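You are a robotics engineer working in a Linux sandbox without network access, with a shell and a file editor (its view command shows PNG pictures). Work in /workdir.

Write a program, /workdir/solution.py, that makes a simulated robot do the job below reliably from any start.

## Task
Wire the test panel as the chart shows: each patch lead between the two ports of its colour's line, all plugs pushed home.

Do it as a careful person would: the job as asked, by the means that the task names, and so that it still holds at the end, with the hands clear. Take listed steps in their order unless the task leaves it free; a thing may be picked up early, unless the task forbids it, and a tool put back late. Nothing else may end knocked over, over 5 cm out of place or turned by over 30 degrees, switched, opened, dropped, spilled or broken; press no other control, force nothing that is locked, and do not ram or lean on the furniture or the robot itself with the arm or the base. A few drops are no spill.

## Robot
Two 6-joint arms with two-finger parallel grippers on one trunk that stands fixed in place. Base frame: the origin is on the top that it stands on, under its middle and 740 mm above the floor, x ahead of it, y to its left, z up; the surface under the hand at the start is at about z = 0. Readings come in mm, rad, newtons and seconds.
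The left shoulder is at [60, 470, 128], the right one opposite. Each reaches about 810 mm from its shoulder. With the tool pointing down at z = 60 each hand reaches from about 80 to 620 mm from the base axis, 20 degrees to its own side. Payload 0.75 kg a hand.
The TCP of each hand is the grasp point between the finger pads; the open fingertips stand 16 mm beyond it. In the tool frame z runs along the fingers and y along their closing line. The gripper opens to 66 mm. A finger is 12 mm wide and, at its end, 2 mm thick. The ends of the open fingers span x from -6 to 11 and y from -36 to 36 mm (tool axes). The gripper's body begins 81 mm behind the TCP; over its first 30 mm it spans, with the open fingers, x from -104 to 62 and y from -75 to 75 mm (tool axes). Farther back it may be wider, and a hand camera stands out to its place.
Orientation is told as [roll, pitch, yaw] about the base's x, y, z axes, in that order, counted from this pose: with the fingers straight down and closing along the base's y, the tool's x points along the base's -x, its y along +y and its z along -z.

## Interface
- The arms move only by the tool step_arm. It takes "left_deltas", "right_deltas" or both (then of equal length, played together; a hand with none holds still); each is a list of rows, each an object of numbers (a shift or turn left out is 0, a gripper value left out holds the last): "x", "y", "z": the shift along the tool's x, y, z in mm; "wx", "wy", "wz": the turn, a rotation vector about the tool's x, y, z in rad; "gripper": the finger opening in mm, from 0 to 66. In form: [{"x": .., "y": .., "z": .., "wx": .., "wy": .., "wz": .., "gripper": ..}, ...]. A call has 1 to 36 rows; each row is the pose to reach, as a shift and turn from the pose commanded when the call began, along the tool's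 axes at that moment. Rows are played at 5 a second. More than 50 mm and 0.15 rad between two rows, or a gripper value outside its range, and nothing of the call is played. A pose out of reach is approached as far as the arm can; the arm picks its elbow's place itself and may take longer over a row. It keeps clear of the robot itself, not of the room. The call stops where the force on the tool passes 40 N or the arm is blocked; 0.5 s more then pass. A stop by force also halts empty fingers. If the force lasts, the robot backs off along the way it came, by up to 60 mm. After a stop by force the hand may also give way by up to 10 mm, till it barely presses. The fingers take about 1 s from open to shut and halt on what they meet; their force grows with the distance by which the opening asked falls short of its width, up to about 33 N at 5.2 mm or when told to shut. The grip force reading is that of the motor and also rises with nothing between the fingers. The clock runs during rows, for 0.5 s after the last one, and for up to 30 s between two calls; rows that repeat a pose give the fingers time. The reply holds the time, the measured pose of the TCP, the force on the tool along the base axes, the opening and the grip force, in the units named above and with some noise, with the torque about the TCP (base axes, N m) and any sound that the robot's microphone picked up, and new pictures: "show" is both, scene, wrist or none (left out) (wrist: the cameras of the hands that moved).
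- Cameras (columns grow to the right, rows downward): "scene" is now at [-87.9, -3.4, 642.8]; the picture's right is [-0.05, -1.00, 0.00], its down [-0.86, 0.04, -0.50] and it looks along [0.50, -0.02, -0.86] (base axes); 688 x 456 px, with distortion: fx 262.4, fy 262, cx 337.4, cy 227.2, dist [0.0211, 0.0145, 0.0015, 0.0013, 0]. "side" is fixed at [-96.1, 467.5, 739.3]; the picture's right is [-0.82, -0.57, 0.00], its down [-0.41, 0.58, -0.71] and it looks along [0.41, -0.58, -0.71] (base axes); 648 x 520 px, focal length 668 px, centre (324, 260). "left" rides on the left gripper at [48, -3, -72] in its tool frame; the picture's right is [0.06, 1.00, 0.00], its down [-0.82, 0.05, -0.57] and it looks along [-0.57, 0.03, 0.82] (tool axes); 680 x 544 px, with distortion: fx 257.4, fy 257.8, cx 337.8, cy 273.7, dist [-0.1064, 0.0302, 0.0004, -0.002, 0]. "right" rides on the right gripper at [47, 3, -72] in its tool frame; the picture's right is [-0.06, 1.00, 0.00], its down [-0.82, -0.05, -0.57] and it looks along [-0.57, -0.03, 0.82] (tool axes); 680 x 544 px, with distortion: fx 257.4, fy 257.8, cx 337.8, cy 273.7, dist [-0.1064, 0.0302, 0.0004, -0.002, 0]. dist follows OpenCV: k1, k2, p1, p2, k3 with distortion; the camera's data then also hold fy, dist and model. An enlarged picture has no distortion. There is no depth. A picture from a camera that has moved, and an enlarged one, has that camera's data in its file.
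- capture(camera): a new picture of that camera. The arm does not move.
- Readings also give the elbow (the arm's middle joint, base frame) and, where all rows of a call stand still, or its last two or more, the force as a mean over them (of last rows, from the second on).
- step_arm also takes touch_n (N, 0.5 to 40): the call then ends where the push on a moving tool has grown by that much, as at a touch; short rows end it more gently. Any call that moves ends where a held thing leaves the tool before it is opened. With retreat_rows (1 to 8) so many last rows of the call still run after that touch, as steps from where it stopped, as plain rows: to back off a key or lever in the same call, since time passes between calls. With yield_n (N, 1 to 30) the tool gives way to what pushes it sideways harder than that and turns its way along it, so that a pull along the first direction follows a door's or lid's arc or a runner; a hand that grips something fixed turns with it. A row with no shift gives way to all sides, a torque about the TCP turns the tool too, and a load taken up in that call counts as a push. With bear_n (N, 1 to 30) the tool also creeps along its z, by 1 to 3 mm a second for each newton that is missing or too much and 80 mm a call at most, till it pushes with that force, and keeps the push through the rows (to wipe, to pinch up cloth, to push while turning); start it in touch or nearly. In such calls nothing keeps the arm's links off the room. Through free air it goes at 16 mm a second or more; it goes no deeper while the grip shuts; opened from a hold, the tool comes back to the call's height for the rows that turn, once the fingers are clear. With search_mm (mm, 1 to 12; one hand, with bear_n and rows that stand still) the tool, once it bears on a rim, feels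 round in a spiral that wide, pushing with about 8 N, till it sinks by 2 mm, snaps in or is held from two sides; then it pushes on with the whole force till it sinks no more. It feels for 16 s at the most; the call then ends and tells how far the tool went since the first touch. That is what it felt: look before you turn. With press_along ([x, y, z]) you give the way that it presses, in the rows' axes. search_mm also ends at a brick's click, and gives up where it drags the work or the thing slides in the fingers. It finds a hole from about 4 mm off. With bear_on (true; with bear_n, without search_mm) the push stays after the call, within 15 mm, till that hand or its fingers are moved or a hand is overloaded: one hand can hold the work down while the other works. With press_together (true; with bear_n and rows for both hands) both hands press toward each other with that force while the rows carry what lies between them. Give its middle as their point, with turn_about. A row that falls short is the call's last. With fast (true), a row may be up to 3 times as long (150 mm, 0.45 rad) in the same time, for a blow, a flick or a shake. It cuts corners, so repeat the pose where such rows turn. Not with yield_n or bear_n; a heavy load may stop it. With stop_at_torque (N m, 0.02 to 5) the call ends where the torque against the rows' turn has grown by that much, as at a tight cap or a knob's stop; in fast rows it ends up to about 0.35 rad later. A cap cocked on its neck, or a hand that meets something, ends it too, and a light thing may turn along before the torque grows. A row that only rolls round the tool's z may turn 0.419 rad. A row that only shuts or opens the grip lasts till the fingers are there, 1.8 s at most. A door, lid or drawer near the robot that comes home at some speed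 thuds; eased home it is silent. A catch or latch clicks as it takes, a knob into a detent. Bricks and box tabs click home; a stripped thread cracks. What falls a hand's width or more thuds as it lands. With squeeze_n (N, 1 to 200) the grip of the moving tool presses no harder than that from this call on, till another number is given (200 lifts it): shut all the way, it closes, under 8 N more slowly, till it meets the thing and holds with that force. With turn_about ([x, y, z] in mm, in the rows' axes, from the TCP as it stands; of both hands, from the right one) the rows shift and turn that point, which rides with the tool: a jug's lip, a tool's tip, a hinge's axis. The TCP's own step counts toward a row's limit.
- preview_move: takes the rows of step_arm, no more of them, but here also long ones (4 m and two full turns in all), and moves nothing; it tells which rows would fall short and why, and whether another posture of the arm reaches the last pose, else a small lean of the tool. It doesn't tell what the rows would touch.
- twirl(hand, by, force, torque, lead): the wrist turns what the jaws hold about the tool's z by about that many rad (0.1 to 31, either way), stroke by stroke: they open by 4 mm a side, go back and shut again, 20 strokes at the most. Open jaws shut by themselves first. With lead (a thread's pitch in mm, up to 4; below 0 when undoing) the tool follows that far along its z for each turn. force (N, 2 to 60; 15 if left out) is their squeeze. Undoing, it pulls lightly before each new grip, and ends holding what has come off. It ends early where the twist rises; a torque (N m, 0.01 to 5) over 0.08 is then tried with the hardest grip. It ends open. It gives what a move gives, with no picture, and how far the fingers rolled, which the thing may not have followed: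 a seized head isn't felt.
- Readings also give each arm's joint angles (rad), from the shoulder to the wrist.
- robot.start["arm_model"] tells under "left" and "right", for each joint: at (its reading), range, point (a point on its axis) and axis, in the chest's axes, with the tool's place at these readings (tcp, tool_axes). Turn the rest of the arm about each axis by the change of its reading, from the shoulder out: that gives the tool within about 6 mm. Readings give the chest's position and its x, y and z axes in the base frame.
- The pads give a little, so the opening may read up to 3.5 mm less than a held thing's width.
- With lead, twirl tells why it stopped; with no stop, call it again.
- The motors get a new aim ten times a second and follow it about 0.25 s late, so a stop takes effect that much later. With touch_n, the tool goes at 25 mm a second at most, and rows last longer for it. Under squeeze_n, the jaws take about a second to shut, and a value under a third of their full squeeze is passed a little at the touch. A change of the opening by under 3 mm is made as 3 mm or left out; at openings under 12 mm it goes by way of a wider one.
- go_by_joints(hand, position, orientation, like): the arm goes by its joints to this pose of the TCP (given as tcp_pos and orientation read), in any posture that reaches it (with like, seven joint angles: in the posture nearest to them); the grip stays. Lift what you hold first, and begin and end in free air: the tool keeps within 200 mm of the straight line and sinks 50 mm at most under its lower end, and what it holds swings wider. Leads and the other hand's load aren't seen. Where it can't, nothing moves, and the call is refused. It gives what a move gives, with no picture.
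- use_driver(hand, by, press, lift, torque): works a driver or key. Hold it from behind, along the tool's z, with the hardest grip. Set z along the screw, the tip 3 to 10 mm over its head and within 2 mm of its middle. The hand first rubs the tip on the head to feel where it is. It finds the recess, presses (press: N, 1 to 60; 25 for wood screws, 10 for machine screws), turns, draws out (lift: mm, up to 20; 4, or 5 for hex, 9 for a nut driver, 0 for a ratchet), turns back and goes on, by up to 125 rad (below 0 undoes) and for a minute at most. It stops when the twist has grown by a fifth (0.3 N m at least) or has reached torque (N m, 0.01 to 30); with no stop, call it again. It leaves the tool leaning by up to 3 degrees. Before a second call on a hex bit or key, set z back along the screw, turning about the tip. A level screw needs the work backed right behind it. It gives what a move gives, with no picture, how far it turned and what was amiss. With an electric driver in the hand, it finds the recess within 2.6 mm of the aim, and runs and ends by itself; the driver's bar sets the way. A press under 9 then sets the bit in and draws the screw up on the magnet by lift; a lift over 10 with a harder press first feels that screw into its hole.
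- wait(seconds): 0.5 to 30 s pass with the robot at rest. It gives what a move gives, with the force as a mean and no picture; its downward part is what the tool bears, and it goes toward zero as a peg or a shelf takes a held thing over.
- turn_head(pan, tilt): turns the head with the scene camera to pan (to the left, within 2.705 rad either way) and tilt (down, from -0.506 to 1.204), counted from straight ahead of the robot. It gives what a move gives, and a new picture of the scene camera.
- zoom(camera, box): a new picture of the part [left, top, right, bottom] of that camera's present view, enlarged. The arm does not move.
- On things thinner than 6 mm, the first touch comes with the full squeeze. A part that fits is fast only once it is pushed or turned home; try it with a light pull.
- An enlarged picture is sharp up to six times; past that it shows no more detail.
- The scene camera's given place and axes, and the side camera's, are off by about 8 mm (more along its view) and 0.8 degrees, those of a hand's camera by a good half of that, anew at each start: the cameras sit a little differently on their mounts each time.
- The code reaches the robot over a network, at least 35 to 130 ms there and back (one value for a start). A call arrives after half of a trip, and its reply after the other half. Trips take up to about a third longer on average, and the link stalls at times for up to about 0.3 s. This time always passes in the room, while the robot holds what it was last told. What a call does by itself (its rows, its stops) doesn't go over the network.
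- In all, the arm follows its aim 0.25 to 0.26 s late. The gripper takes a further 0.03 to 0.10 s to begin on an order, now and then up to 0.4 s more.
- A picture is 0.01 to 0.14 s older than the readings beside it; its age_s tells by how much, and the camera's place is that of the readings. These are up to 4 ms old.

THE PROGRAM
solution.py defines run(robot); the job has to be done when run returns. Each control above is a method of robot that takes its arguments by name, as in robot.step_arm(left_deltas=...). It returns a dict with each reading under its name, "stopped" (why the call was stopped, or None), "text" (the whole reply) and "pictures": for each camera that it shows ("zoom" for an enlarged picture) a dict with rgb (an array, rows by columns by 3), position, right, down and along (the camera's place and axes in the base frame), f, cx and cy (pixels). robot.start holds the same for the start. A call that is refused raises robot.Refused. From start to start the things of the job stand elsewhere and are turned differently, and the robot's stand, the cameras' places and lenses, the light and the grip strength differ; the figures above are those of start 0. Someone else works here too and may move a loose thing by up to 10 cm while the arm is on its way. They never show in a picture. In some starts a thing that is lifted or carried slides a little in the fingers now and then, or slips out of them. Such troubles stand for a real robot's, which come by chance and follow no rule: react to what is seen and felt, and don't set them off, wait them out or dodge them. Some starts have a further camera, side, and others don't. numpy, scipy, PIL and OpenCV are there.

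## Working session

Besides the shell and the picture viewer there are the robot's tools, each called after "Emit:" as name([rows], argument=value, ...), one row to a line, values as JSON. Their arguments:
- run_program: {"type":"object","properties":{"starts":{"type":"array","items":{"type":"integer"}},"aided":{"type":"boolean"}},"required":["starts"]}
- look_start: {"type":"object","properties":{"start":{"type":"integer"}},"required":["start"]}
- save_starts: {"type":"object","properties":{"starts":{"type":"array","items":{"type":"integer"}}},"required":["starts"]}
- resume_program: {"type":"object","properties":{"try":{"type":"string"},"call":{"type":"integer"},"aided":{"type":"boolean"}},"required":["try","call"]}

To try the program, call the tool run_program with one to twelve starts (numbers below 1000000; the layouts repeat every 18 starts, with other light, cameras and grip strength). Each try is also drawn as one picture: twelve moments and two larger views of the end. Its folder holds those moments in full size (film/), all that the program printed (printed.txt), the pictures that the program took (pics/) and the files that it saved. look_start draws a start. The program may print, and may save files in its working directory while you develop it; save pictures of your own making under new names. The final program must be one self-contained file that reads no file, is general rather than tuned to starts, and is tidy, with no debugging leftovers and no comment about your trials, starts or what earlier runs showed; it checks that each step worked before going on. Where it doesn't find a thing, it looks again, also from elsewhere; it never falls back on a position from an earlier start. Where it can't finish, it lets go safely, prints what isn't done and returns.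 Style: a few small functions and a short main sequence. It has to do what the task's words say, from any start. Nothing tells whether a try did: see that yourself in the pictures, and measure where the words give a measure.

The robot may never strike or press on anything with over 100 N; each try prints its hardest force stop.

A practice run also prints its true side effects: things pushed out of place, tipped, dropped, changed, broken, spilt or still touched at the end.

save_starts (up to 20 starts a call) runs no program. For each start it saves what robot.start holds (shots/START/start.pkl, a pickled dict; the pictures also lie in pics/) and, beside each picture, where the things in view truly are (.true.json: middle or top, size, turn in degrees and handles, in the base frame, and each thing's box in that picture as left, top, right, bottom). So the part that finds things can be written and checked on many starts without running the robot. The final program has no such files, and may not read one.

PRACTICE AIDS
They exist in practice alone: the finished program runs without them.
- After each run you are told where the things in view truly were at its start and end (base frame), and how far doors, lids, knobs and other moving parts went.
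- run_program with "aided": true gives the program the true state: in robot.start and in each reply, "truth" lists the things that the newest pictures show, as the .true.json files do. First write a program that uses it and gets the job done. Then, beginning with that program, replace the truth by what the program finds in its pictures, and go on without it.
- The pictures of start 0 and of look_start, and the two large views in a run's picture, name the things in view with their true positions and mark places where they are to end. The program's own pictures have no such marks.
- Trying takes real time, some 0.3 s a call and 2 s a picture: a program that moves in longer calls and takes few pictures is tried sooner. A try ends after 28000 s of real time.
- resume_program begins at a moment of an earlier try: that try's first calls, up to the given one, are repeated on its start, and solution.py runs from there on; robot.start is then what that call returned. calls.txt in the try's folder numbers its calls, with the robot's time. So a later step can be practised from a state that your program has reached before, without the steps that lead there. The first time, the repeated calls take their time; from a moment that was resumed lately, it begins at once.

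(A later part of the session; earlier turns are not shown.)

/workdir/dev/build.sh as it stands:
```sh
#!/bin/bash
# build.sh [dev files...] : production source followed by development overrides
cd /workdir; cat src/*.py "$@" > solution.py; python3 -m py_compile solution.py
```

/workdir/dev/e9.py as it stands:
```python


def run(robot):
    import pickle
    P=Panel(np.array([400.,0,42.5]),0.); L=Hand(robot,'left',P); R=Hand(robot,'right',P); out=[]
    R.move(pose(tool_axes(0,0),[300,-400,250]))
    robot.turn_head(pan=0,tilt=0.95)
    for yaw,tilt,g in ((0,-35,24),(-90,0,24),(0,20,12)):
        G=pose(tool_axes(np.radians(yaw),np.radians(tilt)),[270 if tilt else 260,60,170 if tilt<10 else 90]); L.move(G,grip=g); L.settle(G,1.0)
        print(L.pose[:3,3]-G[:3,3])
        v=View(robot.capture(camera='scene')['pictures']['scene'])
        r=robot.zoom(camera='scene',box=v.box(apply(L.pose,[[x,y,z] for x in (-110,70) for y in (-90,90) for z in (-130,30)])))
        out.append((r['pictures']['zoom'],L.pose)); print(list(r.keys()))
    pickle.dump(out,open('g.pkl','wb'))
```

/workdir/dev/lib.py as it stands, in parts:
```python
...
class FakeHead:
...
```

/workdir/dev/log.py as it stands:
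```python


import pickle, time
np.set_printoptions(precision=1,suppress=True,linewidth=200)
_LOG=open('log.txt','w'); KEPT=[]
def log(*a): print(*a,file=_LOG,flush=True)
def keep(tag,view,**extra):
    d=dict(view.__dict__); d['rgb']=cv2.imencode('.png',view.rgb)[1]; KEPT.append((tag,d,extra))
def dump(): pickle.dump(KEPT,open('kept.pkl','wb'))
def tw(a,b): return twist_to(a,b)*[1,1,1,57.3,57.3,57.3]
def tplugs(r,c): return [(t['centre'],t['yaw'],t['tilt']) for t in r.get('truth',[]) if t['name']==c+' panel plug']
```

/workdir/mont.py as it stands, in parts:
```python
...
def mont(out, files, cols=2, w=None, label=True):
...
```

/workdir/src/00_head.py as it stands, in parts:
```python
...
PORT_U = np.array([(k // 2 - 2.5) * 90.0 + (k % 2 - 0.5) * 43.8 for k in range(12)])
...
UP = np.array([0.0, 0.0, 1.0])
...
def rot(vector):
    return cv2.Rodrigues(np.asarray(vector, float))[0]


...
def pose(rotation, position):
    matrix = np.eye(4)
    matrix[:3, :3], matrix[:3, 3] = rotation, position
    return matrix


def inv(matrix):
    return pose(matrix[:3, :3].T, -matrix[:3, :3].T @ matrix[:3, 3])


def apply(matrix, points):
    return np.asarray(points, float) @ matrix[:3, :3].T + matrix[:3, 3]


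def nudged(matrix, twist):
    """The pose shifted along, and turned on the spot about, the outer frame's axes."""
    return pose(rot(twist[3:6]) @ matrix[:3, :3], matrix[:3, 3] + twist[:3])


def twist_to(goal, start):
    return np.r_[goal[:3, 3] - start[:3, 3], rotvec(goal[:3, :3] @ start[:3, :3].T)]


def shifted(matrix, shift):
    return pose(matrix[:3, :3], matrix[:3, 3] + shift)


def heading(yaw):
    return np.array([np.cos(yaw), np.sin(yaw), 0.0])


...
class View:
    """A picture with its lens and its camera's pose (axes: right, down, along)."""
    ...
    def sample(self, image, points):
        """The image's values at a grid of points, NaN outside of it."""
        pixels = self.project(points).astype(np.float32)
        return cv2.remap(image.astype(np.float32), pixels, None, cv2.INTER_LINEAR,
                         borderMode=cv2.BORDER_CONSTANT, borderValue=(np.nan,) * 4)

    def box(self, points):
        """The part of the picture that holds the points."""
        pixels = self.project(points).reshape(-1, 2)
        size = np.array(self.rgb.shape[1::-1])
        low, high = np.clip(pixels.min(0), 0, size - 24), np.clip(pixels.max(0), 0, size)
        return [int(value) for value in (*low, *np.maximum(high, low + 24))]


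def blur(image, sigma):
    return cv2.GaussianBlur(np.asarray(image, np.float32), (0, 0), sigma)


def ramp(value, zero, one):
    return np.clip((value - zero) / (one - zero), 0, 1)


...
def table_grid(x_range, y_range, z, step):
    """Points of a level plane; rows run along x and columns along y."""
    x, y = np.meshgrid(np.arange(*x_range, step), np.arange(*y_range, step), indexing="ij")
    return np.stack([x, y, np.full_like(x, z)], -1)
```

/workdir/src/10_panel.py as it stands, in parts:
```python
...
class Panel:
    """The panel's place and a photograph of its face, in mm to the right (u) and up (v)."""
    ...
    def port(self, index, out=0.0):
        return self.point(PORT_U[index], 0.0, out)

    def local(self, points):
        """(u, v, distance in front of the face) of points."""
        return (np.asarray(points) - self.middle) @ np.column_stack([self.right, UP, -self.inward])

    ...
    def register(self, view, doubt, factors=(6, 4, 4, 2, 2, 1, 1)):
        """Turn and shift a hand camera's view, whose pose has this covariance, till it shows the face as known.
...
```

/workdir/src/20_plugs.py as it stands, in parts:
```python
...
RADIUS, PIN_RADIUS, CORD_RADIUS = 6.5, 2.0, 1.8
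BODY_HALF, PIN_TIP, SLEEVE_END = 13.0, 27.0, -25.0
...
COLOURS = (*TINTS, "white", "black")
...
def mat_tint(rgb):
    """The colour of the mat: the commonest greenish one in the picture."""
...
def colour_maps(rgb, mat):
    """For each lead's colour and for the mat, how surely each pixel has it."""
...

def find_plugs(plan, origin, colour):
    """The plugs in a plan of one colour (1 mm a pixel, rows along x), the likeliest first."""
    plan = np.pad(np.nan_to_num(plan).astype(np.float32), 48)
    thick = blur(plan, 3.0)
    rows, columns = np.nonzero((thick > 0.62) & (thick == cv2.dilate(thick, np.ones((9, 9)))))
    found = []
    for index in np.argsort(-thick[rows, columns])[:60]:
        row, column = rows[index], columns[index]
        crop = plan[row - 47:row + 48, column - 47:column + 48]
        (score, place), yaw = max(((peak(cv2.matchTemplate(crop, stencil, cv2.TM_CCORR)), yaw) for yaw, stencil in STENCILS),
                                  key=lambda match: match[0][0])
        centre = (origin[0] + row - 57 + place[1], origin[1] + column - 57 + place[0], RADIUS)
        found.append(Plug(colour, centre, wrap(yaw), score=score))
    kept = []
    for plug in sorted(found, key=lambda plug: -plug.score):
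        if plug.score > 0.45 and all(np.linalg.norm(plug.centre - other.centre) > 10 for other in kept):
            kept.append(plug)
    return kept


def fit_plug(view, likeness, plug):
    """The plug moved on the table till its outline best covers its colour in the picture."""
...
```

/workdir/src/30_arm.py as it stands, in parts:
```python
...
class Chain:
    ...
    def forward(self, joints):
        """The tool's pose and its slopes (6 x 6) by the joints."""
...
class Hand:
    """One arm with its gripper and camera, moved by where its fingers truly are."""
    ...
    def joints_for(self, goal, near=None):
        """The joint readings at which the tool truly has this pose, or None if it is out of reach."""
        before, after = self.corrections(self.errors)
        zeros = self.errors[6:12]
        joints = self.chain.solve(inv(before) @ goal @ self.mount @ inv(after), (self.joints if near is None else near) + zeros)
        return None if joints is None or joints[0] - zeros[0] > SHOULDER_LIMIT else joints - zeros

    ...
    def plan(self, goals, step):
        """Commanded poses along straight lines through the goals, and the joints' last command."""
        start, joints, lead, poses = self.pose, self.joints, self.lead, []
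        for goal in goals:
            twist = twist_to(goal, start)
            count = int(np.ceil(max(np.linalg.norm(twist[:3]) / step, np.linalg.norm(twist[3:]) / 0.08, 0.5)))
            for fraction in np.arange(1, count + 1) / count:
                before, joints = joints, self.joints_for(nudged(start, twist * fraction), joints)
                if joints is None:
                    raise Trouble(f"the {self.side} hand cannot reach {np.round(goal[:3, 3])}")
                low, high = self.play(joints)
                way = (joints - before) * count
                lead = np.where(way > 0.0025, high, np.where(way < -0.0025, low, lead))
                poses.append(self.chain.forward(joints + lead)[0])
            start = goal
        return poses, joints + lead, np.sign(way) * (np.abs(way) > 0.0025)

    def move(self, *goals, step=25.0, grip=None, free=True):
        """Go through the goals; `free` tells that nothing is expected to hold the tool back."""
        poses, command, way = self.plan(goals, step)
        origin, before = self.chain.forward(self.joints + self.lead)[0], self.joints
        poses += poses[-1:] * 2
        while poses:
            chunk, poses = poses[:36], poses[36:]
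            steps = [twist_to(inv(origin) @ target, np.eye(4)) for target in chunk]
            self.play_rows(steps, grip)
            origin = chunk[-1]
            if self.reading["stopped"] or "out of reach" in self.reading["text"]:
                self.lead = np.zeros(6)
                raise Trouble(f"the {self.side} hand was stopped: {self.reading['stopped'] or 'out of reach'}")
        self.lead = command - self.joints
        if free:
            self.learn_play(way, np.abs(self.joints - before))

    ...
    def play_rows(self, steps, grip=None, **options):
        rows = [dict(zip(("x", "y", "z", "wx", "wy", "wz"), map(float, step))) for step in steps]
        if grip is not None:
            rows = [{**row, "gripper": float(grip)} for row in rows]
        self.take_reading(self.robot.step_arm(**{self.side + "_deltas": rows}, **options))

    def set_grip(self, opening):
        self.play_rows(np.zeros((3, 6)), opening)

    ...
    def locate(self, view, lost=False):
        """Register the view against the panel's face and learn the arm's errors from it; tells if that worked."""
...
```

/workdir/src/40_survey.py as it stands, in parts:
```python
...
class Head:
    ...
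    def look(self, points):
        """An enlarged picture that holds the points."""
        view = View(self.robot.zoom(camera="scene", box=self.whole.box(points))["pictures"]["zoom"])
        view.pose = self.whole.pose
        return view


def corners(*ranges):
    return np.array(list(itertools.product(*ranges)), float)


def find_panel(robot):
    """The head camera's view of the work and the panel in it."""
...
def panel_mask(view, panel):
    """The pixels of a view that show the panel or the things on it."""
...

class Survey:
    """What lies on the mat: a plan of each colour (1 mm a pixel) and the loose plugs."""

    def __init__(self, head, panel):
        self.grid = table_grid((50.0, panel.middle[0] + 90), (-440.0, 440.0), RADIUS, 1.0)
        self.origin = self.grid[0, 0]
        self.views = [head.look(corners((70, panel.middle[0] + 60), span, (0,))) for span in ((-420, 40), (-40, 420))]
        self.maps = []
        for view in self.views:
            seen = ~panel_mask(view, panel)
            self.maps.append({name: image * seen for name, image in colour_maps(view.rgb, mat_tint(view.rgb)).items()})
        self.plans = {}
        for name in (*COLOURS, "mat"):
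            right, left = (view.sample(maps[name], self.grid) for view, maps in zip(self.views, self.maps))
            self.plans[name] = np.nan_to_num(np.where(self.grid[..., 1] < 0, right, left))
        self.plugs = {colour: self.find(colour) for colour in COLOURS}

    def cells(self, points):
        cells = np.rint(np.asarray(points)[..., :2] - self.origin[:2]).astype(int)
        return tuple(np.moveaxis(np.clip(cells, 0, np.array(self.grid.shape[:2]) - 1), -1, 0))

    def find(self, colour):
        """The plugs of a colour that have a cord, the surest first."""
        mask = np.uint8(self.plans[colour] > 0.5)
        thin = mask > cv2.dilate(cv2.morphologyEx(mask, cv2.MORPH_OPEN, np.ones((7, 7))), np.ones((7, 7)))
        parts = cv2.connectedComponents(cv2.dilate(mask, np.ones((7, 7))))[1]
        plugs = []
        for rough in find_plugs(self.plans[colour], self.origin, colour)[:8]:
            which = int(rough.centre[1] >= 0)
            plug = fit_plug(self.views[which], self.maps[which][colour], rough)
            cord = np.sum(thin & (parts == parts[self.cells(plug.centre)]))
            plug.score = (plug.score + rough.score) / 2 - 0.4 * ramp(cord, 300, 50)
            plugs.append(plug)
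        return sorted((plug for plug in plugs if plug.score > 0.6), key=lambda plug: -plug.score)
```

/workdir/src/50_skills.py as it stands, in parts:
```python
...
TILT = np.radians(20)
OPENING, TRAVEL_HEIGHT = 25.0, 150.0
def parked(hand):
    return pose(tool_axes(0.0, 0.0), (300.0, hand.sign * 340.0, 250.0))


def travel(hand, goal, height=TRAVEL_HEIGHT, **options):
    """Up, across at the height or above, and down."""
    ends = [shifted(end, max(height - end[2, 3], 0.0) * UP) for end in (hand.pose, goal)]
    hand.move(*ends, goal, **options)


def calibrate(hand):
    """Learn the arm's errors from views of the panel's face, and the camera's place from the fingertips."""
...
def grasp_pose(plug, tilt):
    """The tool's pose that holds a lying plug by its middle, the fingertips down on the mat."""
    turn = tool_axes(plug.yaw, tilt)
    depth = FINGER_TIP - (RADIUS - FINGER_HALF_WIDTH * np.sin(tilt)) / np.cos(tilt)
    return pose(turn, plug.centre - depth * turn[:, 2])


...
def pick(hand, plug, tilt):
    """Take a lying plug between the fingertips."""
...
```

View /workdir/view/a.png

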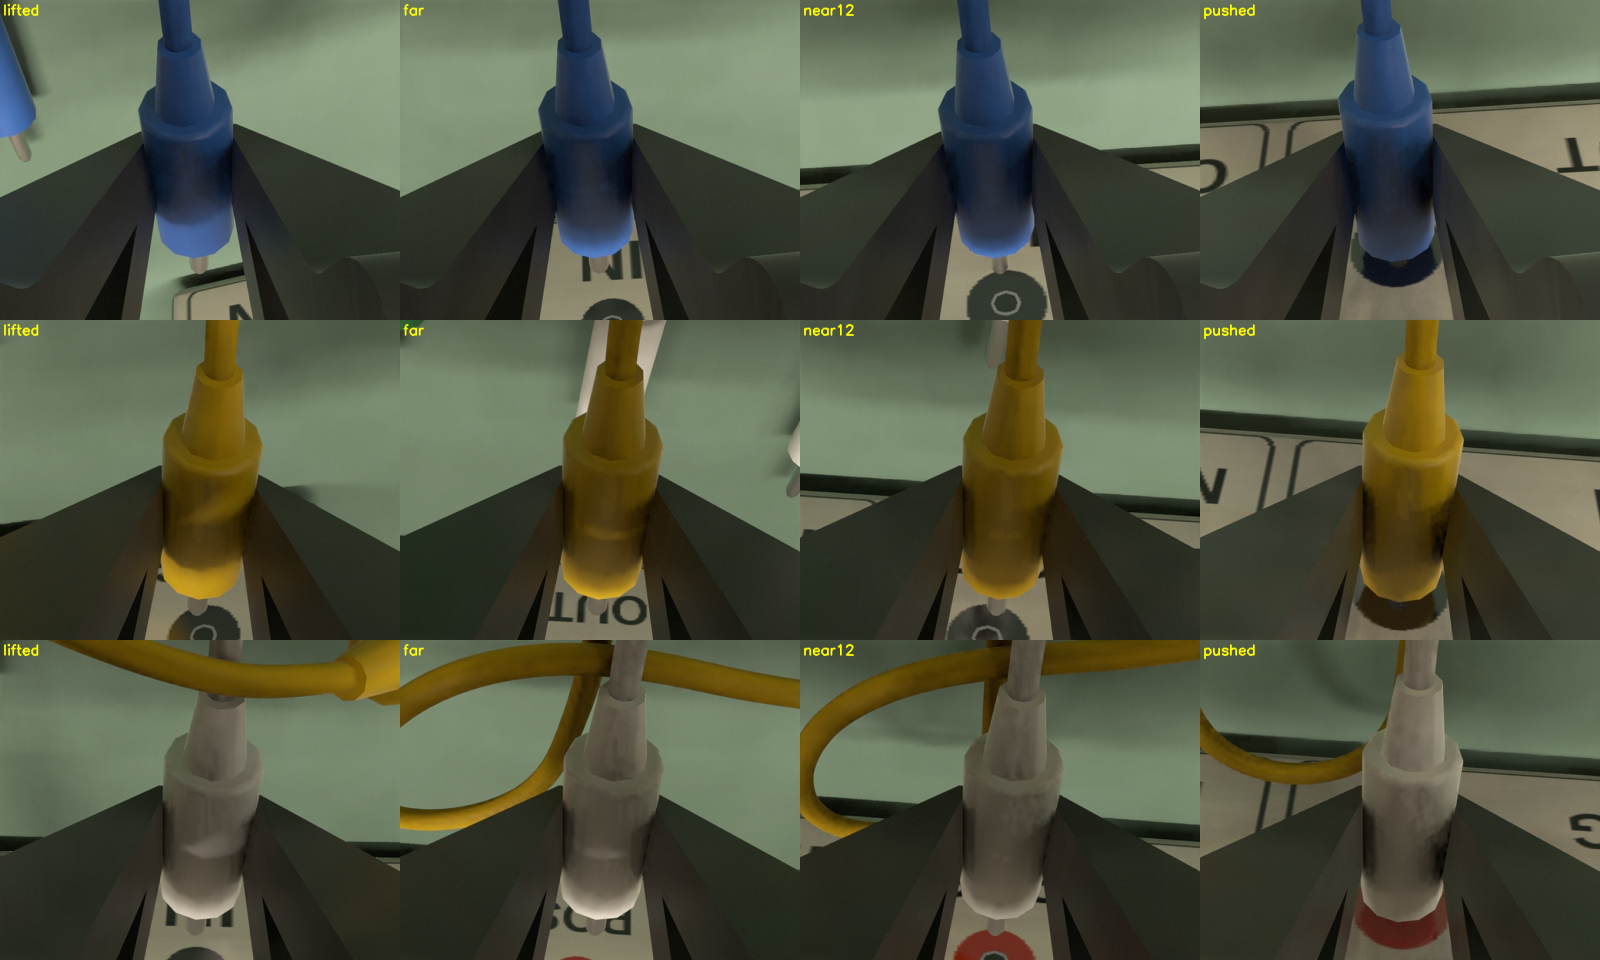

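```bash
cd /workdir; grep -rh -i "heard\|snap" runs/*/printed.txt runs/*/log.txt runs/*/calls.txt 2>/dev/null | cut -c1-260 | head; head -20 runs/013_start12/calls.txt | cut -c1-200; sed -n 1,200p dev/e9.py | grep -n -i "push\|snap\|heard" | head
```

```text
heard: snap
    print('   ',tip(L),held(L)[1:],round(r['time_s']-t0,1),r['stopped'][:70],[l[-22:] for l in r['text'].split('\n') if 'heard' in l or 'went' in l],file=out)
1 2.0 s step_arm
2 4.4 s step_arm
3 5.6 s turn_head
4 5.7 s zoom
5 5.8 s zoom
6 5.9 s zoom
7 6.0 s zoom
8 9.1 s step_arm
9 9.2 s capture
10 10.1 s zoom
11 12.5 s step_arm
12 12.5 s capture
13 12.8 s zoom
14 15.4 s step_arm
15 15.4 s capture
16 15.7 s zoom
17 18.3 s step_arm
18 18.4 s capture
19 18.6 s zoom
20 21.0 s step_arm
```

```bash
cd /workdir; python3 - <<'E'
import re
p='src/20_plugs.py'; s=open(p).read()
s=s.replace('''    thick = blur(plan, 3.0)
    rows, columns = np.nonzero((thick > 0.62) & (thick == cv2.dilate(thick, np.ones((9, 9)))))
    found = []
    for index in np.argsort(-thick[rows, columns])[:60]:
''','''    thick = blur(plan, 3.0) - blur(plan, 9.0)
    rows, columns = np.nonzero((thick > 0.2) & (thick == cv2.dilate(thick, np.ones((9, 9)))))
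    found = []
    for index in np.argsort(-thick[rows, columns])[:30]:
''')
open(p,'w').write(s)
p='src/30_arm.py'; s=open(p).read()
s=s.replace('''        poses, command, way = self.plan(goals, step)
        origin, before = self.chain.forward(self.joints + self.lead)[0], self.joints
        poses += poses[-1:] * 2
''','''        poses, command, way = self.plan(goals, step)
        origin, before = self.chain.forward(self.joints + self.lead)[0], self.joints
        poses = [part for start, end in zip([origin] + poses, poses) for part in line(start, end, 48.0, 0.14)] + poses[-1:] * 2
''')
s=s.replace('''            twist = twist_to(goal, start)
            count = int(np.ceil(max(np.linalg.norm(twist[:3]) / step, np.linalg.norm(twist[3:]) / 0.08, 0.5)))
            for fraction in np.arange(1, count + 1) / count:
                before, joints = joints, self.joints_for(nudged(start, twist * fraction), joints)
''','''            parts = line(start, goal, step, 0.08)
            for part in parts:
                before, joints = joints, self.joints_for(part, joints)
''').replace("way = (joints - before) * count","way = (joints - before) * len(parts)")
open(p,'w').write(s)
p='src/00_head.py'; s=open(p).read()
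s=s.replace('''def heading(yaw):''','''def line(start, goal, shift, turn):
    """Even steps from one pose to another, none longer than the shift or the turn."""
    twist = twist_to(goal, start)
    count = int(np.ceil(max(np.linalg.norm(twist[:3]) / shift, np.linalg.norm(twist[3:]) / turn, 0.5)))
    return [nudged(start, twist * index / count) for index in range(1, count + 1)]


def heading(yaw):''')
open(p,'w').write(s)
p='src/40_survey.py'; s=open(p).read()
a=s.index('class Survey')
s=s[:a]+'''class Survey:
    """What lies on the mat: a plan of each colour (1 mm a pixel) and the loose plugs."""

    SEAMS = (-440.0, -100.0, 220.0, 580.0)

    def __init__(self, head, panel):
        self.grid = table_grid((50.0, 600.0), self.SEAMS[::3], RADIUS, 1.0)
        self.origin = self.grid[0, 0]
        self.views = [head.look(corners((70, 580), (low - 30, high + 30), (0,))) for low, high in zip(self.SEAMS, self.SEAMS[1:])]
        self.maps = []
        for view in self.views:
            seen = ~panel_mask(view, panel)
            self.maps.append({name: image * seen for name, image in colour_maps(view.rgb, mat_tint(view.rgb)).items()})
        strips = np.split(self.grid, np.int32(np.subtract(self.SEAMS[1:3], self.origin[1])), 1)
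        self.plans = {name: np.nan_to_num(np.hstack([view.sample(maps[name], strip) for view, maps, strip
                                                     in zip(self.views, self.maps, strips)])) for name in self.maps[0]}
        self.plugs = {colour: self.find(colour) for colour in COLOURS}

    def cells(self, points):
        cells = np.rint(np.asarray(points)[..., :2] - self.origin[:2]).astype(int)
        return tuple(np.moveaxis(np.clip(cells, 0, np.array(self.grid.shape[:2]) - 1), -1, 0))

    def find(self, colour):
        """The plugs of a colour, the surest first; one without a cord is less sure."""
        mask = np.uint8(self.plans[colour] > 0.5)
        thin = mask > cv2.dilate(cv2.morphologyEx(mask, cv2.MORPH_OPEN, np.ones((7, 7))), np.ones((7, 7)))
        parts = cv2.connectedComponents(cv2.dilate(mask, np.ones((9, 9))))[1]
        plugs = []
        for rough in find_plugs(self.plans[colour], self.origin, colour)[:6]:
            which = np.searchsorted(self.SEAMS[1:3], rough.centre[1])
            plug = fit_plug(self.views[which], self.maps[which][colour], rough)
            cord = np.sum(thin & (parts == parts[self.cells(plug.centre)]))
            plug.score = (plug.score + rough.score) / 2 - 0.2 * ramp(cord, 200, 30)
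            plugs.append(plug)
        return distinct(plugs, 0.6)
'''
open(p,'w').write(s)
p='src/20_plugs.py'; s=open(p).read()
s=s.replace('''    kept = []
    for plug in sorted(found, key=lambda plug: -plug.score):
        if plug.score > 0.45 and all(np.linalg.norm(plug.centre - other.centre) > 10 for other in kept):
            kept.append(plug)
    return kept
''','''    return distinct(found, 0.45)
''').replace('''def find_plugs(''','''def distinct(plugs, least):
    """The plugs with at least this score, the surest first, less those that lie within a surer one."""
    kept, along = [], np.arange(SLEEVE_END, BODY_HALF, 3.0)
    for plug in sorted(plugs, key=lambda plug: -plug.score):
        if plug.score > least and all(np.linalg.norm(other.at(along) - plug.centre, axis=1).min() > 9 for other in kept):
            kept.append(plug)
    return kept


def find_plugs(''')
open(p,'w').write(s)
p='src/50_skills.py'; s=open(p).read()
s=s.replace("(300.0, hand.sign * 340.0, 250.0))","(290.0, 560.0, 270.0) if hand.sign > 0 else (300.0, -400.0, 260.0))")
open(p,'w').write(s)
E
cat > dev/e11.py <<'E'
CHART={'black':(0,4),'red':(1,2),'yellow':(3,6),'white':(5,8),'green':(7,11),'blue':(9,10)}
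BOX=[268,150,408,310]
def snap(tag,hand,plug,held,port=None):
    keep(tag,hand.look(BOX),colour=plug.colour,mount=hand.mount,held=held,port=port,width=hand.width,side=hand.side)
def film(robot,tag):
    try: keep('film',View(robot.capture(camera='side')['pictures']['side']),name=tag)
    except Exception as e: keep('film',View(robot.capture(camera='scene')['pictures']['scene']),name=tag)
def take(hand,plug,tilt=TILT):
    plug=pick(hand,plug,tilt); log(plug.colour,plug.centre,round(np.degrees(plug.yaw)),round(plug.score,2),'at grasp',tw(hand.pose,grasp_pose(plug,tilt)))
    held=inv(hand.pose)@pose(rot(plug.yaw*UP),plug.centre); held[1,3]=0
    hand.set_grip(0); hand.set_grip(0); log(' width',hand.width,held[:3,3]); snap('shut',hand,plug,held)
    hand.move(shifted(hand.pose,45*UP),step=12); snap('lifted',hand,plug,held)
    return plug,held
def P3(held,yaw,p,roll=0): return pose(rot(yaw*UP)@rot((roll,0,0)),p)@inv(held)
def put(hand,held,p,yaw=0):
    hand.move(P3(held,yaw,(*p,50)),step=20); hand.move(P3(held,yaw,(*p,RADIUS+2)),step=8,free=False); hand.set_grip(OPENING)
    hand.move(shifted(hand.pose,60*UP),step=15); travel(hand,parked(hand),step=35)
def hang(hand,plug,T,Q):
    robot=hand.robot
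    plug,held=take(hand,plug)
    hand.move(P3(held,0,(300,plug.centre[1],200)),P3(held,0,(300,plug.centre[1],350)),step=20); film(robot,'up'); log('  up',tplugs(robot.capture(camera='scene'),plug.colour),hand.pose[:3,3])
    hand.move(P3(held,0,(330,T[1],350)),P3(held,0,(T[0]+20,T[1],350)),step=20); film(robot,'over'); snap('hang',hand,plug,held); log('  over',tplugs(robot.capture(camera='scene'),plug.colour),hand.pose[:3,3])
    for p in ((T[0]+20,T[1],310),(T[0]-40,T[1],265),(T[0]-110,T[1],170),(T[0]-110,Q[1],120)):
        hand.move(P3(held,0,p),step=15); film(robot,str(p)); log('  ',p,tplugs(robot.capture(camera='scene'),plug.colour))
    put(hand,held,Q); film(robot,'laid')
def heard(hand): return [l[-24:] for l in hand.reading['text'].split('\n') if 'heard' in l or 'first touch' in l]
def plug_in(hand,plug,port,roll,variant):
    P=hand.panel; plug,held=take(hand,plug); roll=np.radians(roll)*hand.sign
    def at(out): return P3(held,P.yaw,P.port(port,out+PIN_TIP),roll)
    def tip(tag):
        v=hand.look(); g=v.pose; W,n=P.register(v,np.diag(np.repeat((3,.02),3)**2))
        log('  ',tag,n,'tip',P.local(apply(v.pose@inv(hand.mount)@held,[PIN_TIP,0,0]))-[PORT_U[port],0,0],'F',hand.reading[hand.side+'_wrist_force'],note,[t for t in tplugs(hand.reading,plug.colour) if t[0][2]>35]); snap(tag,hand,plug,held,port)
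    for out in (90,70,50):
        if hand.joints_for(shifted(at(out),30*UP)) is not None: break
    hand.move(shifted(at(out),30*UP),step=20); hand.move(shifted(at(40),10*UP),step=12); snap('far',hand,plug,held,port)
    for out in (22,12,8,5,2):
        hand.move(at(out),step=6); v=hand.look(); g=v.pose; ok=hand.locate(v); e=P.local(apply(hand.pose@held,[PIN_TIP,0,0]))-[PORT_U[port],0,0]
        if out in (12,2): snap('near%d'%out,hand,plug,held,port)
    log('  port',port,'variant',variant,'tip',e)
    def way(up): return hand.pose[:3,:3].T@(P.inward+up*UP)
    def bear(n,up=0,rows=3,**k):
        hand.play_rows(np.zeros((rows,6)),bear_n=n,press_along=[float(a) for a in way(up)],**k); hand.lead=np.zeros(6); return heard(hand),(hand.reading['stopped'] or '')[30:70]
    def push(d,up):
        hand.play_rows([np.r_[way(up)*k,0,0,0] for k in np.r_[np.arange(3,d+1,3),d,d]]); n=heard(hand),(hand.reading['stopped'] or '')[30:70]; return n
    note=bear(30 if variant=='C' else 12 if variant in 'DE' else 22,search_mm=3); tip('searched')
    if variant=='A':
        note=bear(30,rows=10); tip('pushed')
    if variant=='D':
        note=bear(30,0.2,rows=10); tip('pushed')
    if variant in 'BE':
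        for k in range(4):
            note=push(9,0.3 if variant=='E' else 0); tip('pushed')
            if note[0] or note[1]: break
        hand.play_rows([np.r_[-way(0.3 if variant=='E' else 0)*9*(k+1)*.7,0,0,0]]*3); note=''; tip('eased'); hand.lead=np.zeros(6)
    hand.set_grip(OPENING); note=''; tip('open')
    hand.move(shifted(hand.pose,-6*P.inward+45*UP),step=10); snap('left',hand,plug,held,port)
    travel(hand,parked(hand),step=35)
def run(robot):
  try:
    P0=Panel(np.array([400.,0,42.5]),0.); hands=[Hand(robot,s,P0) for s in ('left','right')]
    for h in hands: h.move(parked(h),step=35)
    head,P=find_panel(robot)
    for h in hands: h.panel=P; calibrate(h); log(h.side,h.errors[:3],np.degrees(h.errors[6:12]),tw(h.mount,h.told_mount))
    KEPT.append(('panel',dict(middle=P.middle,yaw=P.yaw,face=P.face),{})); log(P.middle)
    L,R=hands
    def relay(hand,plug,p): plug,held=take(hand,plug); put(hand,held,p)
    for colour,hand,side,act,*args in (('red',L,1,hang,(440,410),(400,365)),('black',R,1,relay,(310,-45)),('black',L,1,hang,(440,505),(400,460)),
          ('blue',R,-1,plug_in,10,0,'A'),('blue',R,-1,plug_in,9,0,'B'),('green',R,-1,plug_in,11,0,'C'),('green',L,-1,plug_in,7,-10,'D'),
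          ('white',L,-1,plug_in,8,-25,'E'),('white',L,-1,plug_in,5,0,'A'),('yellow',L,-1,plug_in,6,0,'B'),('yellow',L,-1,plug_in,3,0,'C'),
          ('red',L,-1,plug_in,2,0,'D'),('red',L,-1,plug_in,1,0,'E'),('black',L,-1,plug_in,4,0,'D'),('black',L,-1,plug_in,0,0,'E')):
        S=Survey(head,P); log({c:[(p.centre[:2].round().tolist(),round(np.degrees(p.yaw)),float(round(p.score,2))) for p in S.plugs[c]] for c in (colour,)})
        for v in S.views: keep('survey',v)
        try: act(hand,max([p for p in S.plugs[colour][:2] if p.score>.75],key=lambda p:side*p.centre[1]),*args)
        except (Trouble,ValueError) as e:
            log('TROUBLE',e); hand.set_grip(OPENING); travel(hand,parked(hand),step=35)
  finally: dump()
E
dev/build.sh dev/log.py dev/e11.py; ls shots/*/pics/000_side.png | tr '\n' ' '
```

```text
shots/0/pics/000_side.png shots/1/pics/000_side.png shots/10/pics/000_side.png shots/11/pics/000_side.png shots/12/pics/000_side.png shots/13/pics/000_side.png shots/14/pics/000_side.png shots/15/pics/000_side.png shots/16/pics/000_side.png shots/17/pics/000_side.png shots/2/pics/000_side.png shots/3/pics/000_side.png shots/4/pics/000_side.png shots/5/pics/000_side.png shots/6/pics/000_side.png shots/7/pics/000_side.png shots/8/pics/000_side.png shots/9/pics/000_side.png 
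```

Emit:
run_program(starts=[12], aided=true)

```text
start 12: the program crashed; ended at 309 s after 255 calls; force stops 1, the hardest at 48 N; side effects: none; picture: runs/014_start12/film.png
truly, at the start (base frame, mm): red patch lead middle [228.0, -67.0, 3.0]; red panel plug middle [324.0, -38.0, 7.0], turned -87.0 degrees; red panel plug middle [326.0, -86.0, 7.0], turned -87.0 degrees; yellow patch lead middle [249.0, 252.0, 3.0]; yellow panel plug middle [348.0, 248.0, 7.0], turned -106.0 degrees; yellow panel plug middle [335.0, 202.0, 7.0], turned -106.0 degrees; green patch lead middle [214.0, 69.0, 3.0]; green panel plug middle [313.0, 65.0, 7.0], turned -106.0 degrees; green panel plug middle [299.0, 19.0, 7.0], turned -106.0 degrees; blue patch lead middle [214.0, -234.0, 4.0]; blue panel plug middle [308.0, -237.0, 6.0], turned -108.0 degrees; blue panel plug middle [306.0, -283.0, 7.0], turned -106.0 degrees; white patch lead middle [244.0, 140.0, 3.0]; white panel plug middle [343.0, 151.0, 7.0], turned -97.0 degrees; white panel plug middle [337.0, 104.0, 7.0], turned -97.0 degrees; black patch lead middle [205.0, -173.0, 4.0]
truly, at the end (base frame, mm): red patch lead middle [230.0, -70.0, 3.0]; red panel plug middle [326.0, -40.0, 7.0], turned -79.0 degrees; red panel plug middle [326.0, -87.0, 7.0], turned -88.0 degrees; yellow patch lead middle [249.0, 252.0, 3.0]; yellow panel plug middle [348.0, 248.0, 7.0], turned -106.0 degrees; yellow panel plug middle [335.0, 202.0, 7.0], turned -106.0 degrees; green patch lead middle [297.0, -184.0, 17.0]; green panel plug middle [275.0, -31.0, 7.0], turned -1.0 degrees; green panel plug middle [416.0, -260.0, 42.0], turned -87.0 degrees; blue patch lead middle [347.0, -172.0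, 30.0]; blue panel plug middle [412.0, -170.0, 42.0], turned -87.0 degrees; blue panel plug middle [408.0, -216.0, 41.0], turned -87.0 degrees; white patch lead middle [289.0, -64.0, 16.0]; white panel plug middle [303.0, 76.0, 7.0], turned -16.0 degrees; white panel plug middle [402.0, -126.0, 42.0], turned -90.0 degrees; black patch lead middle [248.0, -137.0, 5.0]
Traceback (most recent call last):
  File "solution.py", line 902, in run
    try: act(hand,max([p for p in S.plugs[colour][:2] if p.score>.75],key=lambda p:side*p.centre[1]),*args)
         ~~~^^^^^^^^^^^^^^^^^^^^^^^^^^^^^^^^^^^^^^^^^^^^^^^^^^^^^^^^^^^^^^^^^^^^^^^^^^^^^^^^^^^^^^^^^^^^^^^
  File "solution.py", line 886, in plug_in
    travel(hand,parked(hand),step=35)
    ~~~~~~^^^^^^^^^^^^^^^^^^^^^^^^^^^
  File "solution.py", line 771, in travel
    hand.move(*ends, goal, **options)
    ~~~~~~~~~^^^^^^^^^^^^^^^^^^^^^^^^
  File "solution.py", line 574, in move
    poses, command, way = self.plan(goals, step)
                          ~~~~~~~~~^^^^^^^^^^^^^
  File "solution.py", line 564, in plan
    raise Trouble(f"the {self.side} hand cannot reach {np.round(goal[:3, 3])}")
<run_path>.Trouble: the left hand cannot reach [ 381. -123.  150.]

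During handling of the above exception, another exception occurred:

Traceback (most recent call last):
  File "solution.py", line 904, in run
    log('TROUBLE',e); hand.set_grip(OPENING); travel(hand,parked(hand),step=35)
                                              ~~~~~~^^^^^^^^^^^^^^^^^^^^^^^^^^^
  File "solution.py", line 771, in travel
    hand.move(*ends, goal, **options)
    ~~~~~~~~~^^^^^^^^^^^^^^^^^^^^^^^^
  File "solution.py", line 574, in move
    poses, command, way = self.plan(goals, step)
                          ~~~~~~~~~^^^^^^^^^^^^^
  File "solution.py", line 564, in plan
    raise Trouble(f"the {self.side} hand cannot reach {np.round(goal[:3, 3])}")
<run_path>.Trouble: the left hand cannot reach [ 381. -123.  150.]
```

```bash
cd /workdir; cat runs/014_start12/log.txt | cut -c1-250
```

```text
left [-17.2 -14.3   0.3] [ 0.4  0.2  0.1 -3.9 -1.8  2.1] [ 2.  -0.5 -3.   0.3  0.  -0.6]
right [-6.7 -3.   0.4] [ 0.3  0.6  0.3 -3.   0.3 -3.6] [  0.7   2.2 -10.8  -0.1  -0.    0.2]
[395.5 -16.5  42.5]
{'red': [([322.0, -94.0], 3, 0.97), ([319.0, -46.0], 4, 0.97)]}
red [318.7 -46.2   6.5] 4 0.94 at grasp [-0.1  0.4  1.5  0.2 -0.3 -0.1]
 width 11.4 [ 0.5  0.  12.5]
TROUBLE the left hand cannot reach [296. -46. 362.]
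{'black': [([303.0, -159.0], -2, 0.85), ([71.0, 503.0], -107, 0.83), ([296.0, -206.0], 1, 0.77), ([138.0, -437.0], 12, 0.65), ([276.0, -441.0], -80, 0.64), ([227.0, -439.0], -78, 0.62)]}
TROUBLE the right hand cannot reach [ 72. 506. 150.]
{'black': [([304.0, -159.0], -2, 0.85), ([69.0, 506.0], -90, 0.82), ([95.0, 491.0], -126, 0.77), ([296.0, -206.0], 2, 0.76), ([276.0, -441.0], -80, 0.64), ([227.0, -438.0], -77, 0.62)]}
TROUBLE the left hand was stopped: out of reach
{'blue': [([307.0, -245.0], -17, 0.98), ([306.0, -291.0], -15, 0.98), ([222.0, -214.0], -198, 0.62)]}
blue [ 304.9 -290.7    6.5] -16 0.96 at grasp [ 0.4  0.4  1.4  0.1 -0.3  0.1]
 width 11.8 [ 0.8  0.  12.3]
  port 10 variant A tip [-1.1  0.7  1.6]
   searched 261 tip [ -0.6  -1.9 -10.8] F [0.2, 1.0, -3.2] ([' touch: [6.2, 0.0, -1.1]'], ' it sank and bears again, or is held fro') [([384.0, -213.0, 41.0], -90.0, 92)]
   pushed 4 tip [  0.   -7.4 -32.6] F [-18.3, -8.2, -1.3] ([], '') [([398.0, -215.0, 41.0], -88.0, 92)]
   open 6 tip [  2.   -4.5 -35.5] F [-24.9, -14.2, 5.5]  [([400.0, -215.0, 42.0], -88.0, 91)]
{'blue': [([333.0, -239.0], -42, 0.92)]}
blue [ 333.  -238.3    6.5] -42 0.98 at grasp [ 2.5  0.6  3.5  0.4 -0.5 -0. ]
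 width 11.8 [ 2.6  0.  13.8]
  port 9 variant B tip [0.2 0.1 1.9]
   searched 8 tip [  1.3  -1.8 -22.7] F [-14.1, -0.5, 7.2] (['touch: [6.7, -0.2, -1.8]'], '') [([398.0, -169.0, 41.0], -90.0, 92), ([399.0, -215.0, 41.0], -88.0, 92)]
   pushed 6 tip [  0.9  -1.9 -23.7] F [-22.9, -7.5, 0.6] ([], '') [([399.0, -169.0, 41.0], -89.0, 92), ([399.0, -215.0, 41.0], -88.0, 92)]
   pushed 5 tip [  2.2  -3.9 -29.2] F [-28.1, -7.5, 2.2] (['heard: snap'], '') [([403.0, -169.0, 42.0], -89.0, 91), ([399.0, -215.0, 41.0], -88.0, 92)]
   eased 5 tip [  2.2  -3.8 -30.7] F [-6.6, 4.8, 4.0]  [([403.0, -169.0, 41.0], -89.0, 92), ([399.0, -215.0, 41.0], -88.0, 92)]
   open 6 tip [  5.5  -1.7 -34. ] F [-7.4, -1.7, 1.8]  [([403.0, -169.0, 42.0], -88.0, 91), ([399.0, -215.0, 41.0], -88.0, 92)]
{'green': [([293.0, 11.0], -15, 0.96), ([306.0, 57.0], -15, 0.96)]}
green [289.3  11.9   6.5] -16 0.95 at grasp [ 1.4  0.4  1.8  0.  -0.1 -0.3]
 width 11.4 [ 1.8  0.  12.4]
  port 11 variant C tip [-0.2  0.9  1.7]
   searched 0 tip [  0.3  -3.8 -46.5] F [0.8, 1.0, -2.6] (['ouch: [23.6, -1.4, -1.9]', 'heard: snap'], ' the force on the tool passed its limit ') [([417.0, -260.0, 42.0], -87.0, 91)]
   open 0 tip [  0.5  -3.8 -46.6] F [-2.2, -1.2, 0.7]  [([417.0, -260.0, 42.0], -87.0, 91)]
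{'green': [([275.0, -36.0], 81, 0.93)]}
TROUBLE the left hand cannot reach [274. -40. 150.]
{'white': [([336.0, 145.0], -6, 0.94), ([331.0, 97.0], -6, 0.9), ([96.0, 472.0], -141, 0.83), ([86.0, 586.0], -177, 0.83), ([77.0, 464.0], -169, 0.79)]}
white [328.5  96.9   6.5] -6 0.97 at grasp [-0.7 -1.5  1.3  0.   0.1 -0.3]
 width 11.4 [-0.1  0.  12.5]
  port 8 variant E tip [ 0.  -0.5  0.9]
   searched 3 tip [  3.3  -3.1 -38.2] F [-2.6, 6.4, -6.2] (['ouch: [11.6, -0.1, -0.5]'], 'it sank and bears again, or is held from') [([406.0, -126.0, 42.0], -89.0, 90)]
   pushed 2 tip [  3.5  -4.  -37.3] F [-6.1, 5.1, -3.2] ([], '') [([406.0, -126.0, 42.0], -88.0, 89)]
   pushed 0 tip [  3.2  -4.2 -37.1] F [-6.6, 5.4, -2.1] ([], '') [([406.0, -126.0, 42.0], -88.0, 89)]
   pushed 2 tip [  3.   -4.1 -36.1] F [-7.7, 5.2, -1.7] ([], '') [([406.0, -126.0, 42.0], -88.0, 89)]
   pushed 2 tip [  3.2  -3.9 -35.8] F [-8.4, 3.6, -2.8] ([], '') [([406.0, -126.0, 42.0], -88.0, 89)]
   eased 4 tip [ -0.7  -1.8 -34.8] F [23.1, -33.7, 0.5]  [([405.0, -125.0, 42.0], -92.0, 91)]
   open 9 tip [ -1.8 -12.3 -21.3] F [4.8, -5.8, 0.1]  [([403.0, -125.0, 41.0], -91.0, 92)]
TROUBLE the left hand cannot reach [ 381. -123.  150.]
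```

View /workdir/runs/014_start12/film.png

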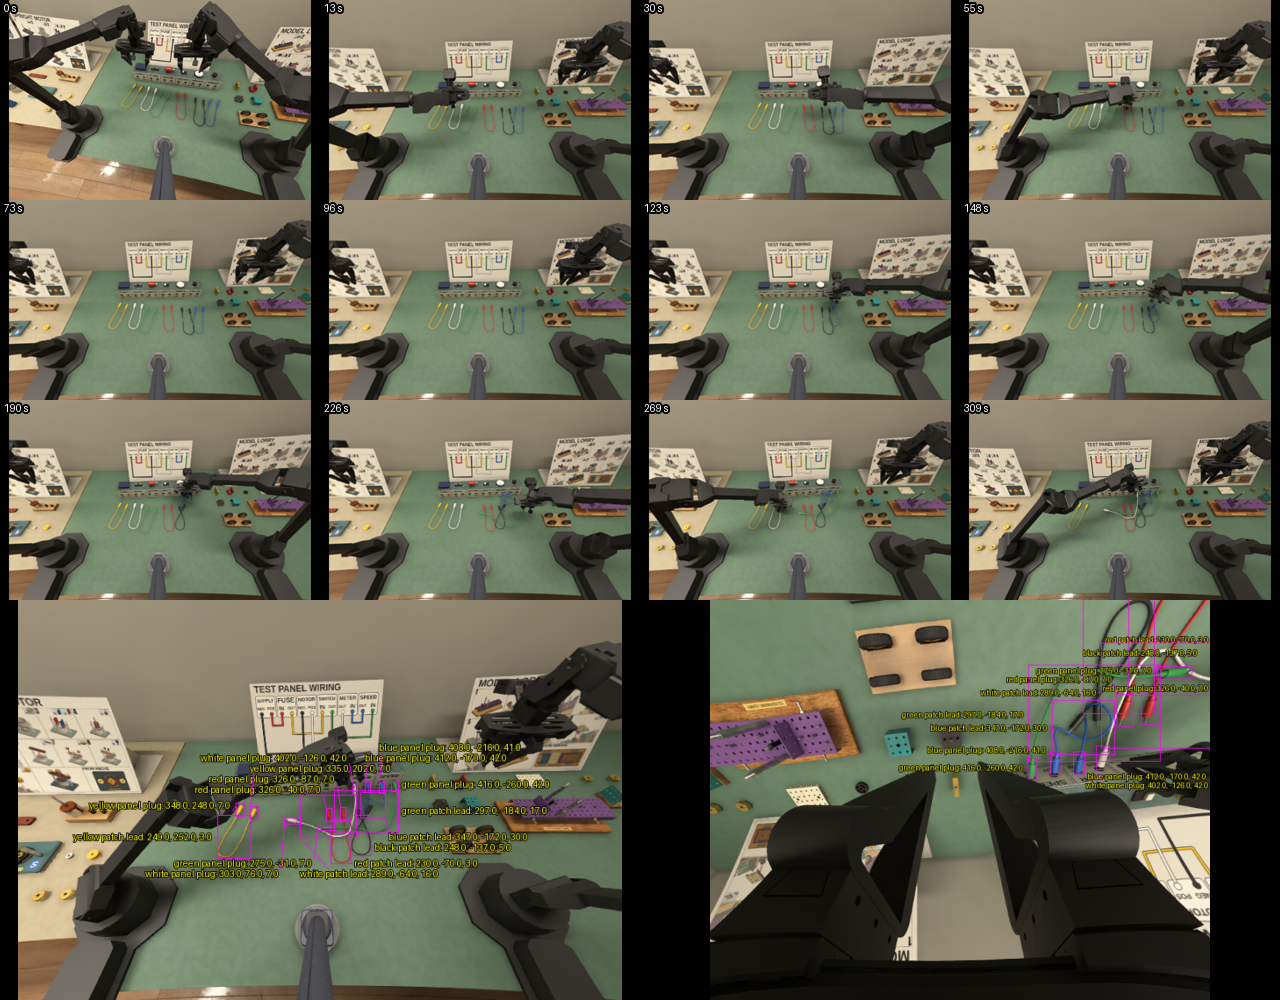

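```bash
cd /workdir; f=$(grep -l "heard: snap" runs/*/printed.txt); echo $f; cat $f | cut -c1-220 | tail -60; sed -n '/def run/,$p' $(dirname $f)/solution.py
```

```text
runs/006_start0/printed.txt
([357.0, 43.0, 42.0], -89.0, 90) [351.   53.1  53.3]
([375.0, 45.0, 42.0], -88.0, 89) [369.8  54.8  54. ]
time_s: 41.4
left_tcp_pos: [369.8, 54.8, 54.0]
left_orientation: [-0.007, -0.318, -0.005]
left_wrist_force: [-1.1, 3.3, -2.5]
left_mean force: [-12.39, 7.81, -0.99]
left_ft_torque: [-0.15, 0.03, -0.03]
left_grip_width: 11.5
left_finger_force: 32.8
left_joint angles: [1.031, 0.532, 0.0, 1.421, -0.311, 1.035, 1.164]
left_elbow: [165.1, 295.0, 356.0]
left joints allow a turn about the tool's z of: [4.189, -1.745]
the left tool went since the first touch: [14.3, 1.0, -2.0]
heard: snap
stopped in row 3 (left hand): it sank and bears again, or is held from two sides; the commanded pose is now the measured one
def run(robot):
    L=Hand(robot,'left')
    print(held(L),L.T[:3,3])
    ax=L.T[:3,:3].T@np.array([1,0.025,0])
    r=robot.step_arm(left_deltas=[{'x':0}]*3,bear_n=20,search_mm=4,press_along=list(map(float,ax)),show='wrist'); L.r=r
    print(held(L),L.T[:3,3]); print('\n'.join(l for l in r['text'].split('\n') if not l.startswith(('right','chest','head'))))
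    robot.zoom(camera='left',box=[283,215,397,305])
    robot.zoom(camera='side',box=[150,250,300,370])
```

```bash
cd /workdir; python3 - <<'E'
import sys; sys.path.insert(0,'dev'); from lib import *
K=kept('runs/014_start12')
ims=[]
for tag,v,ex in K:
    if tag in('near2','searched','pushed','open','eased'):
        im=bgr(v,.7); cv2.putText(im,tag+str(ex['port']),(5,25),0,.9,(0,255,255),2); ims.append(im)
print(len(ims),ims[0].shape)
mont('view/a.png',ims[:18],6,300)
E
```

```text
21 (545, 680, 3)
```

View /workdir/view/a.png

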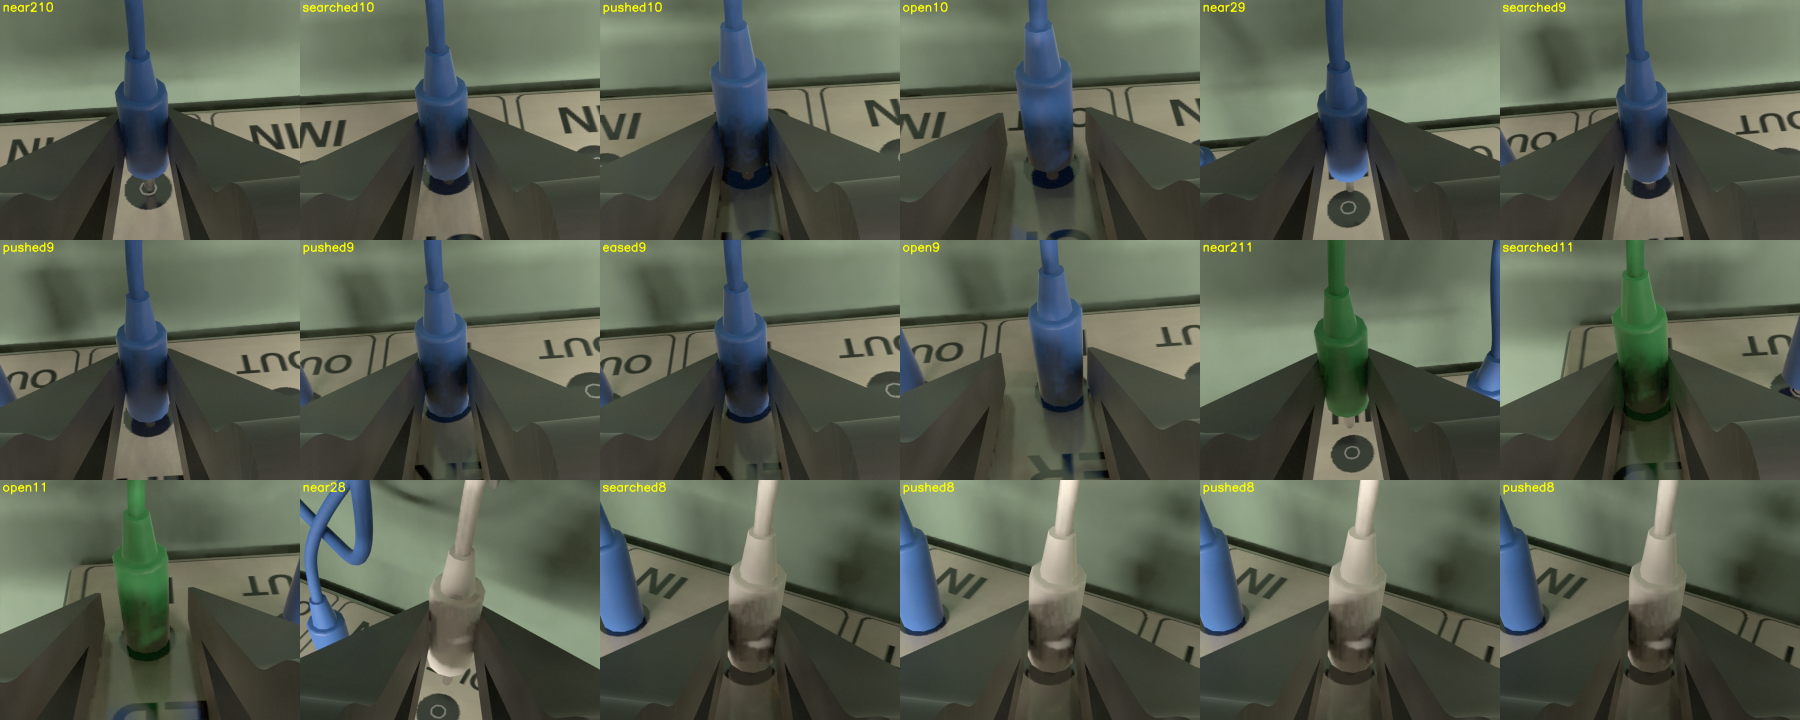

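```bash
cd /workdir; python3 - <<'E'
import sys; sys.path.insert(0,'dev'); from lib import *
K=kept('runs/014_start12'); P=K[0][1]
V=[v for t,v,e in K if t=='survey']
t=time.time(); S=Survey(FakeHead(V[:3]),P); print(time.time()-t)
im=np.uint8(np.clip(sum(S.plans[c][...,None]*PAL[c] for c in PAL),0,255))[::-1,::-1]
v=V[0]; b=v.box([[350,-130,0],[350,-320,0],[150,-130,0],[150,-320,0]])
c=cv2.resize(bgr(v,.7)[b[1]:b[3],b[0]:b[2]],None,fx=3,fy=3); m=cv2.resize(np.uint8(255*S.maps[0]['black'])[b[1]:b[3],b[0]:b[2]],None,fx=3,fy=3)
mont('view/b.png',[bgr(x,.8) for x in V[2::-1]],3,560)
cv2.imwrite('view/a.png',im); cv2.imwrite('view/c.png',np.hstack([c,cv2.cvtColor(m,cv2.COLOR_GRAY2BGR)]))
E
```

```text
4.719544172286987
```

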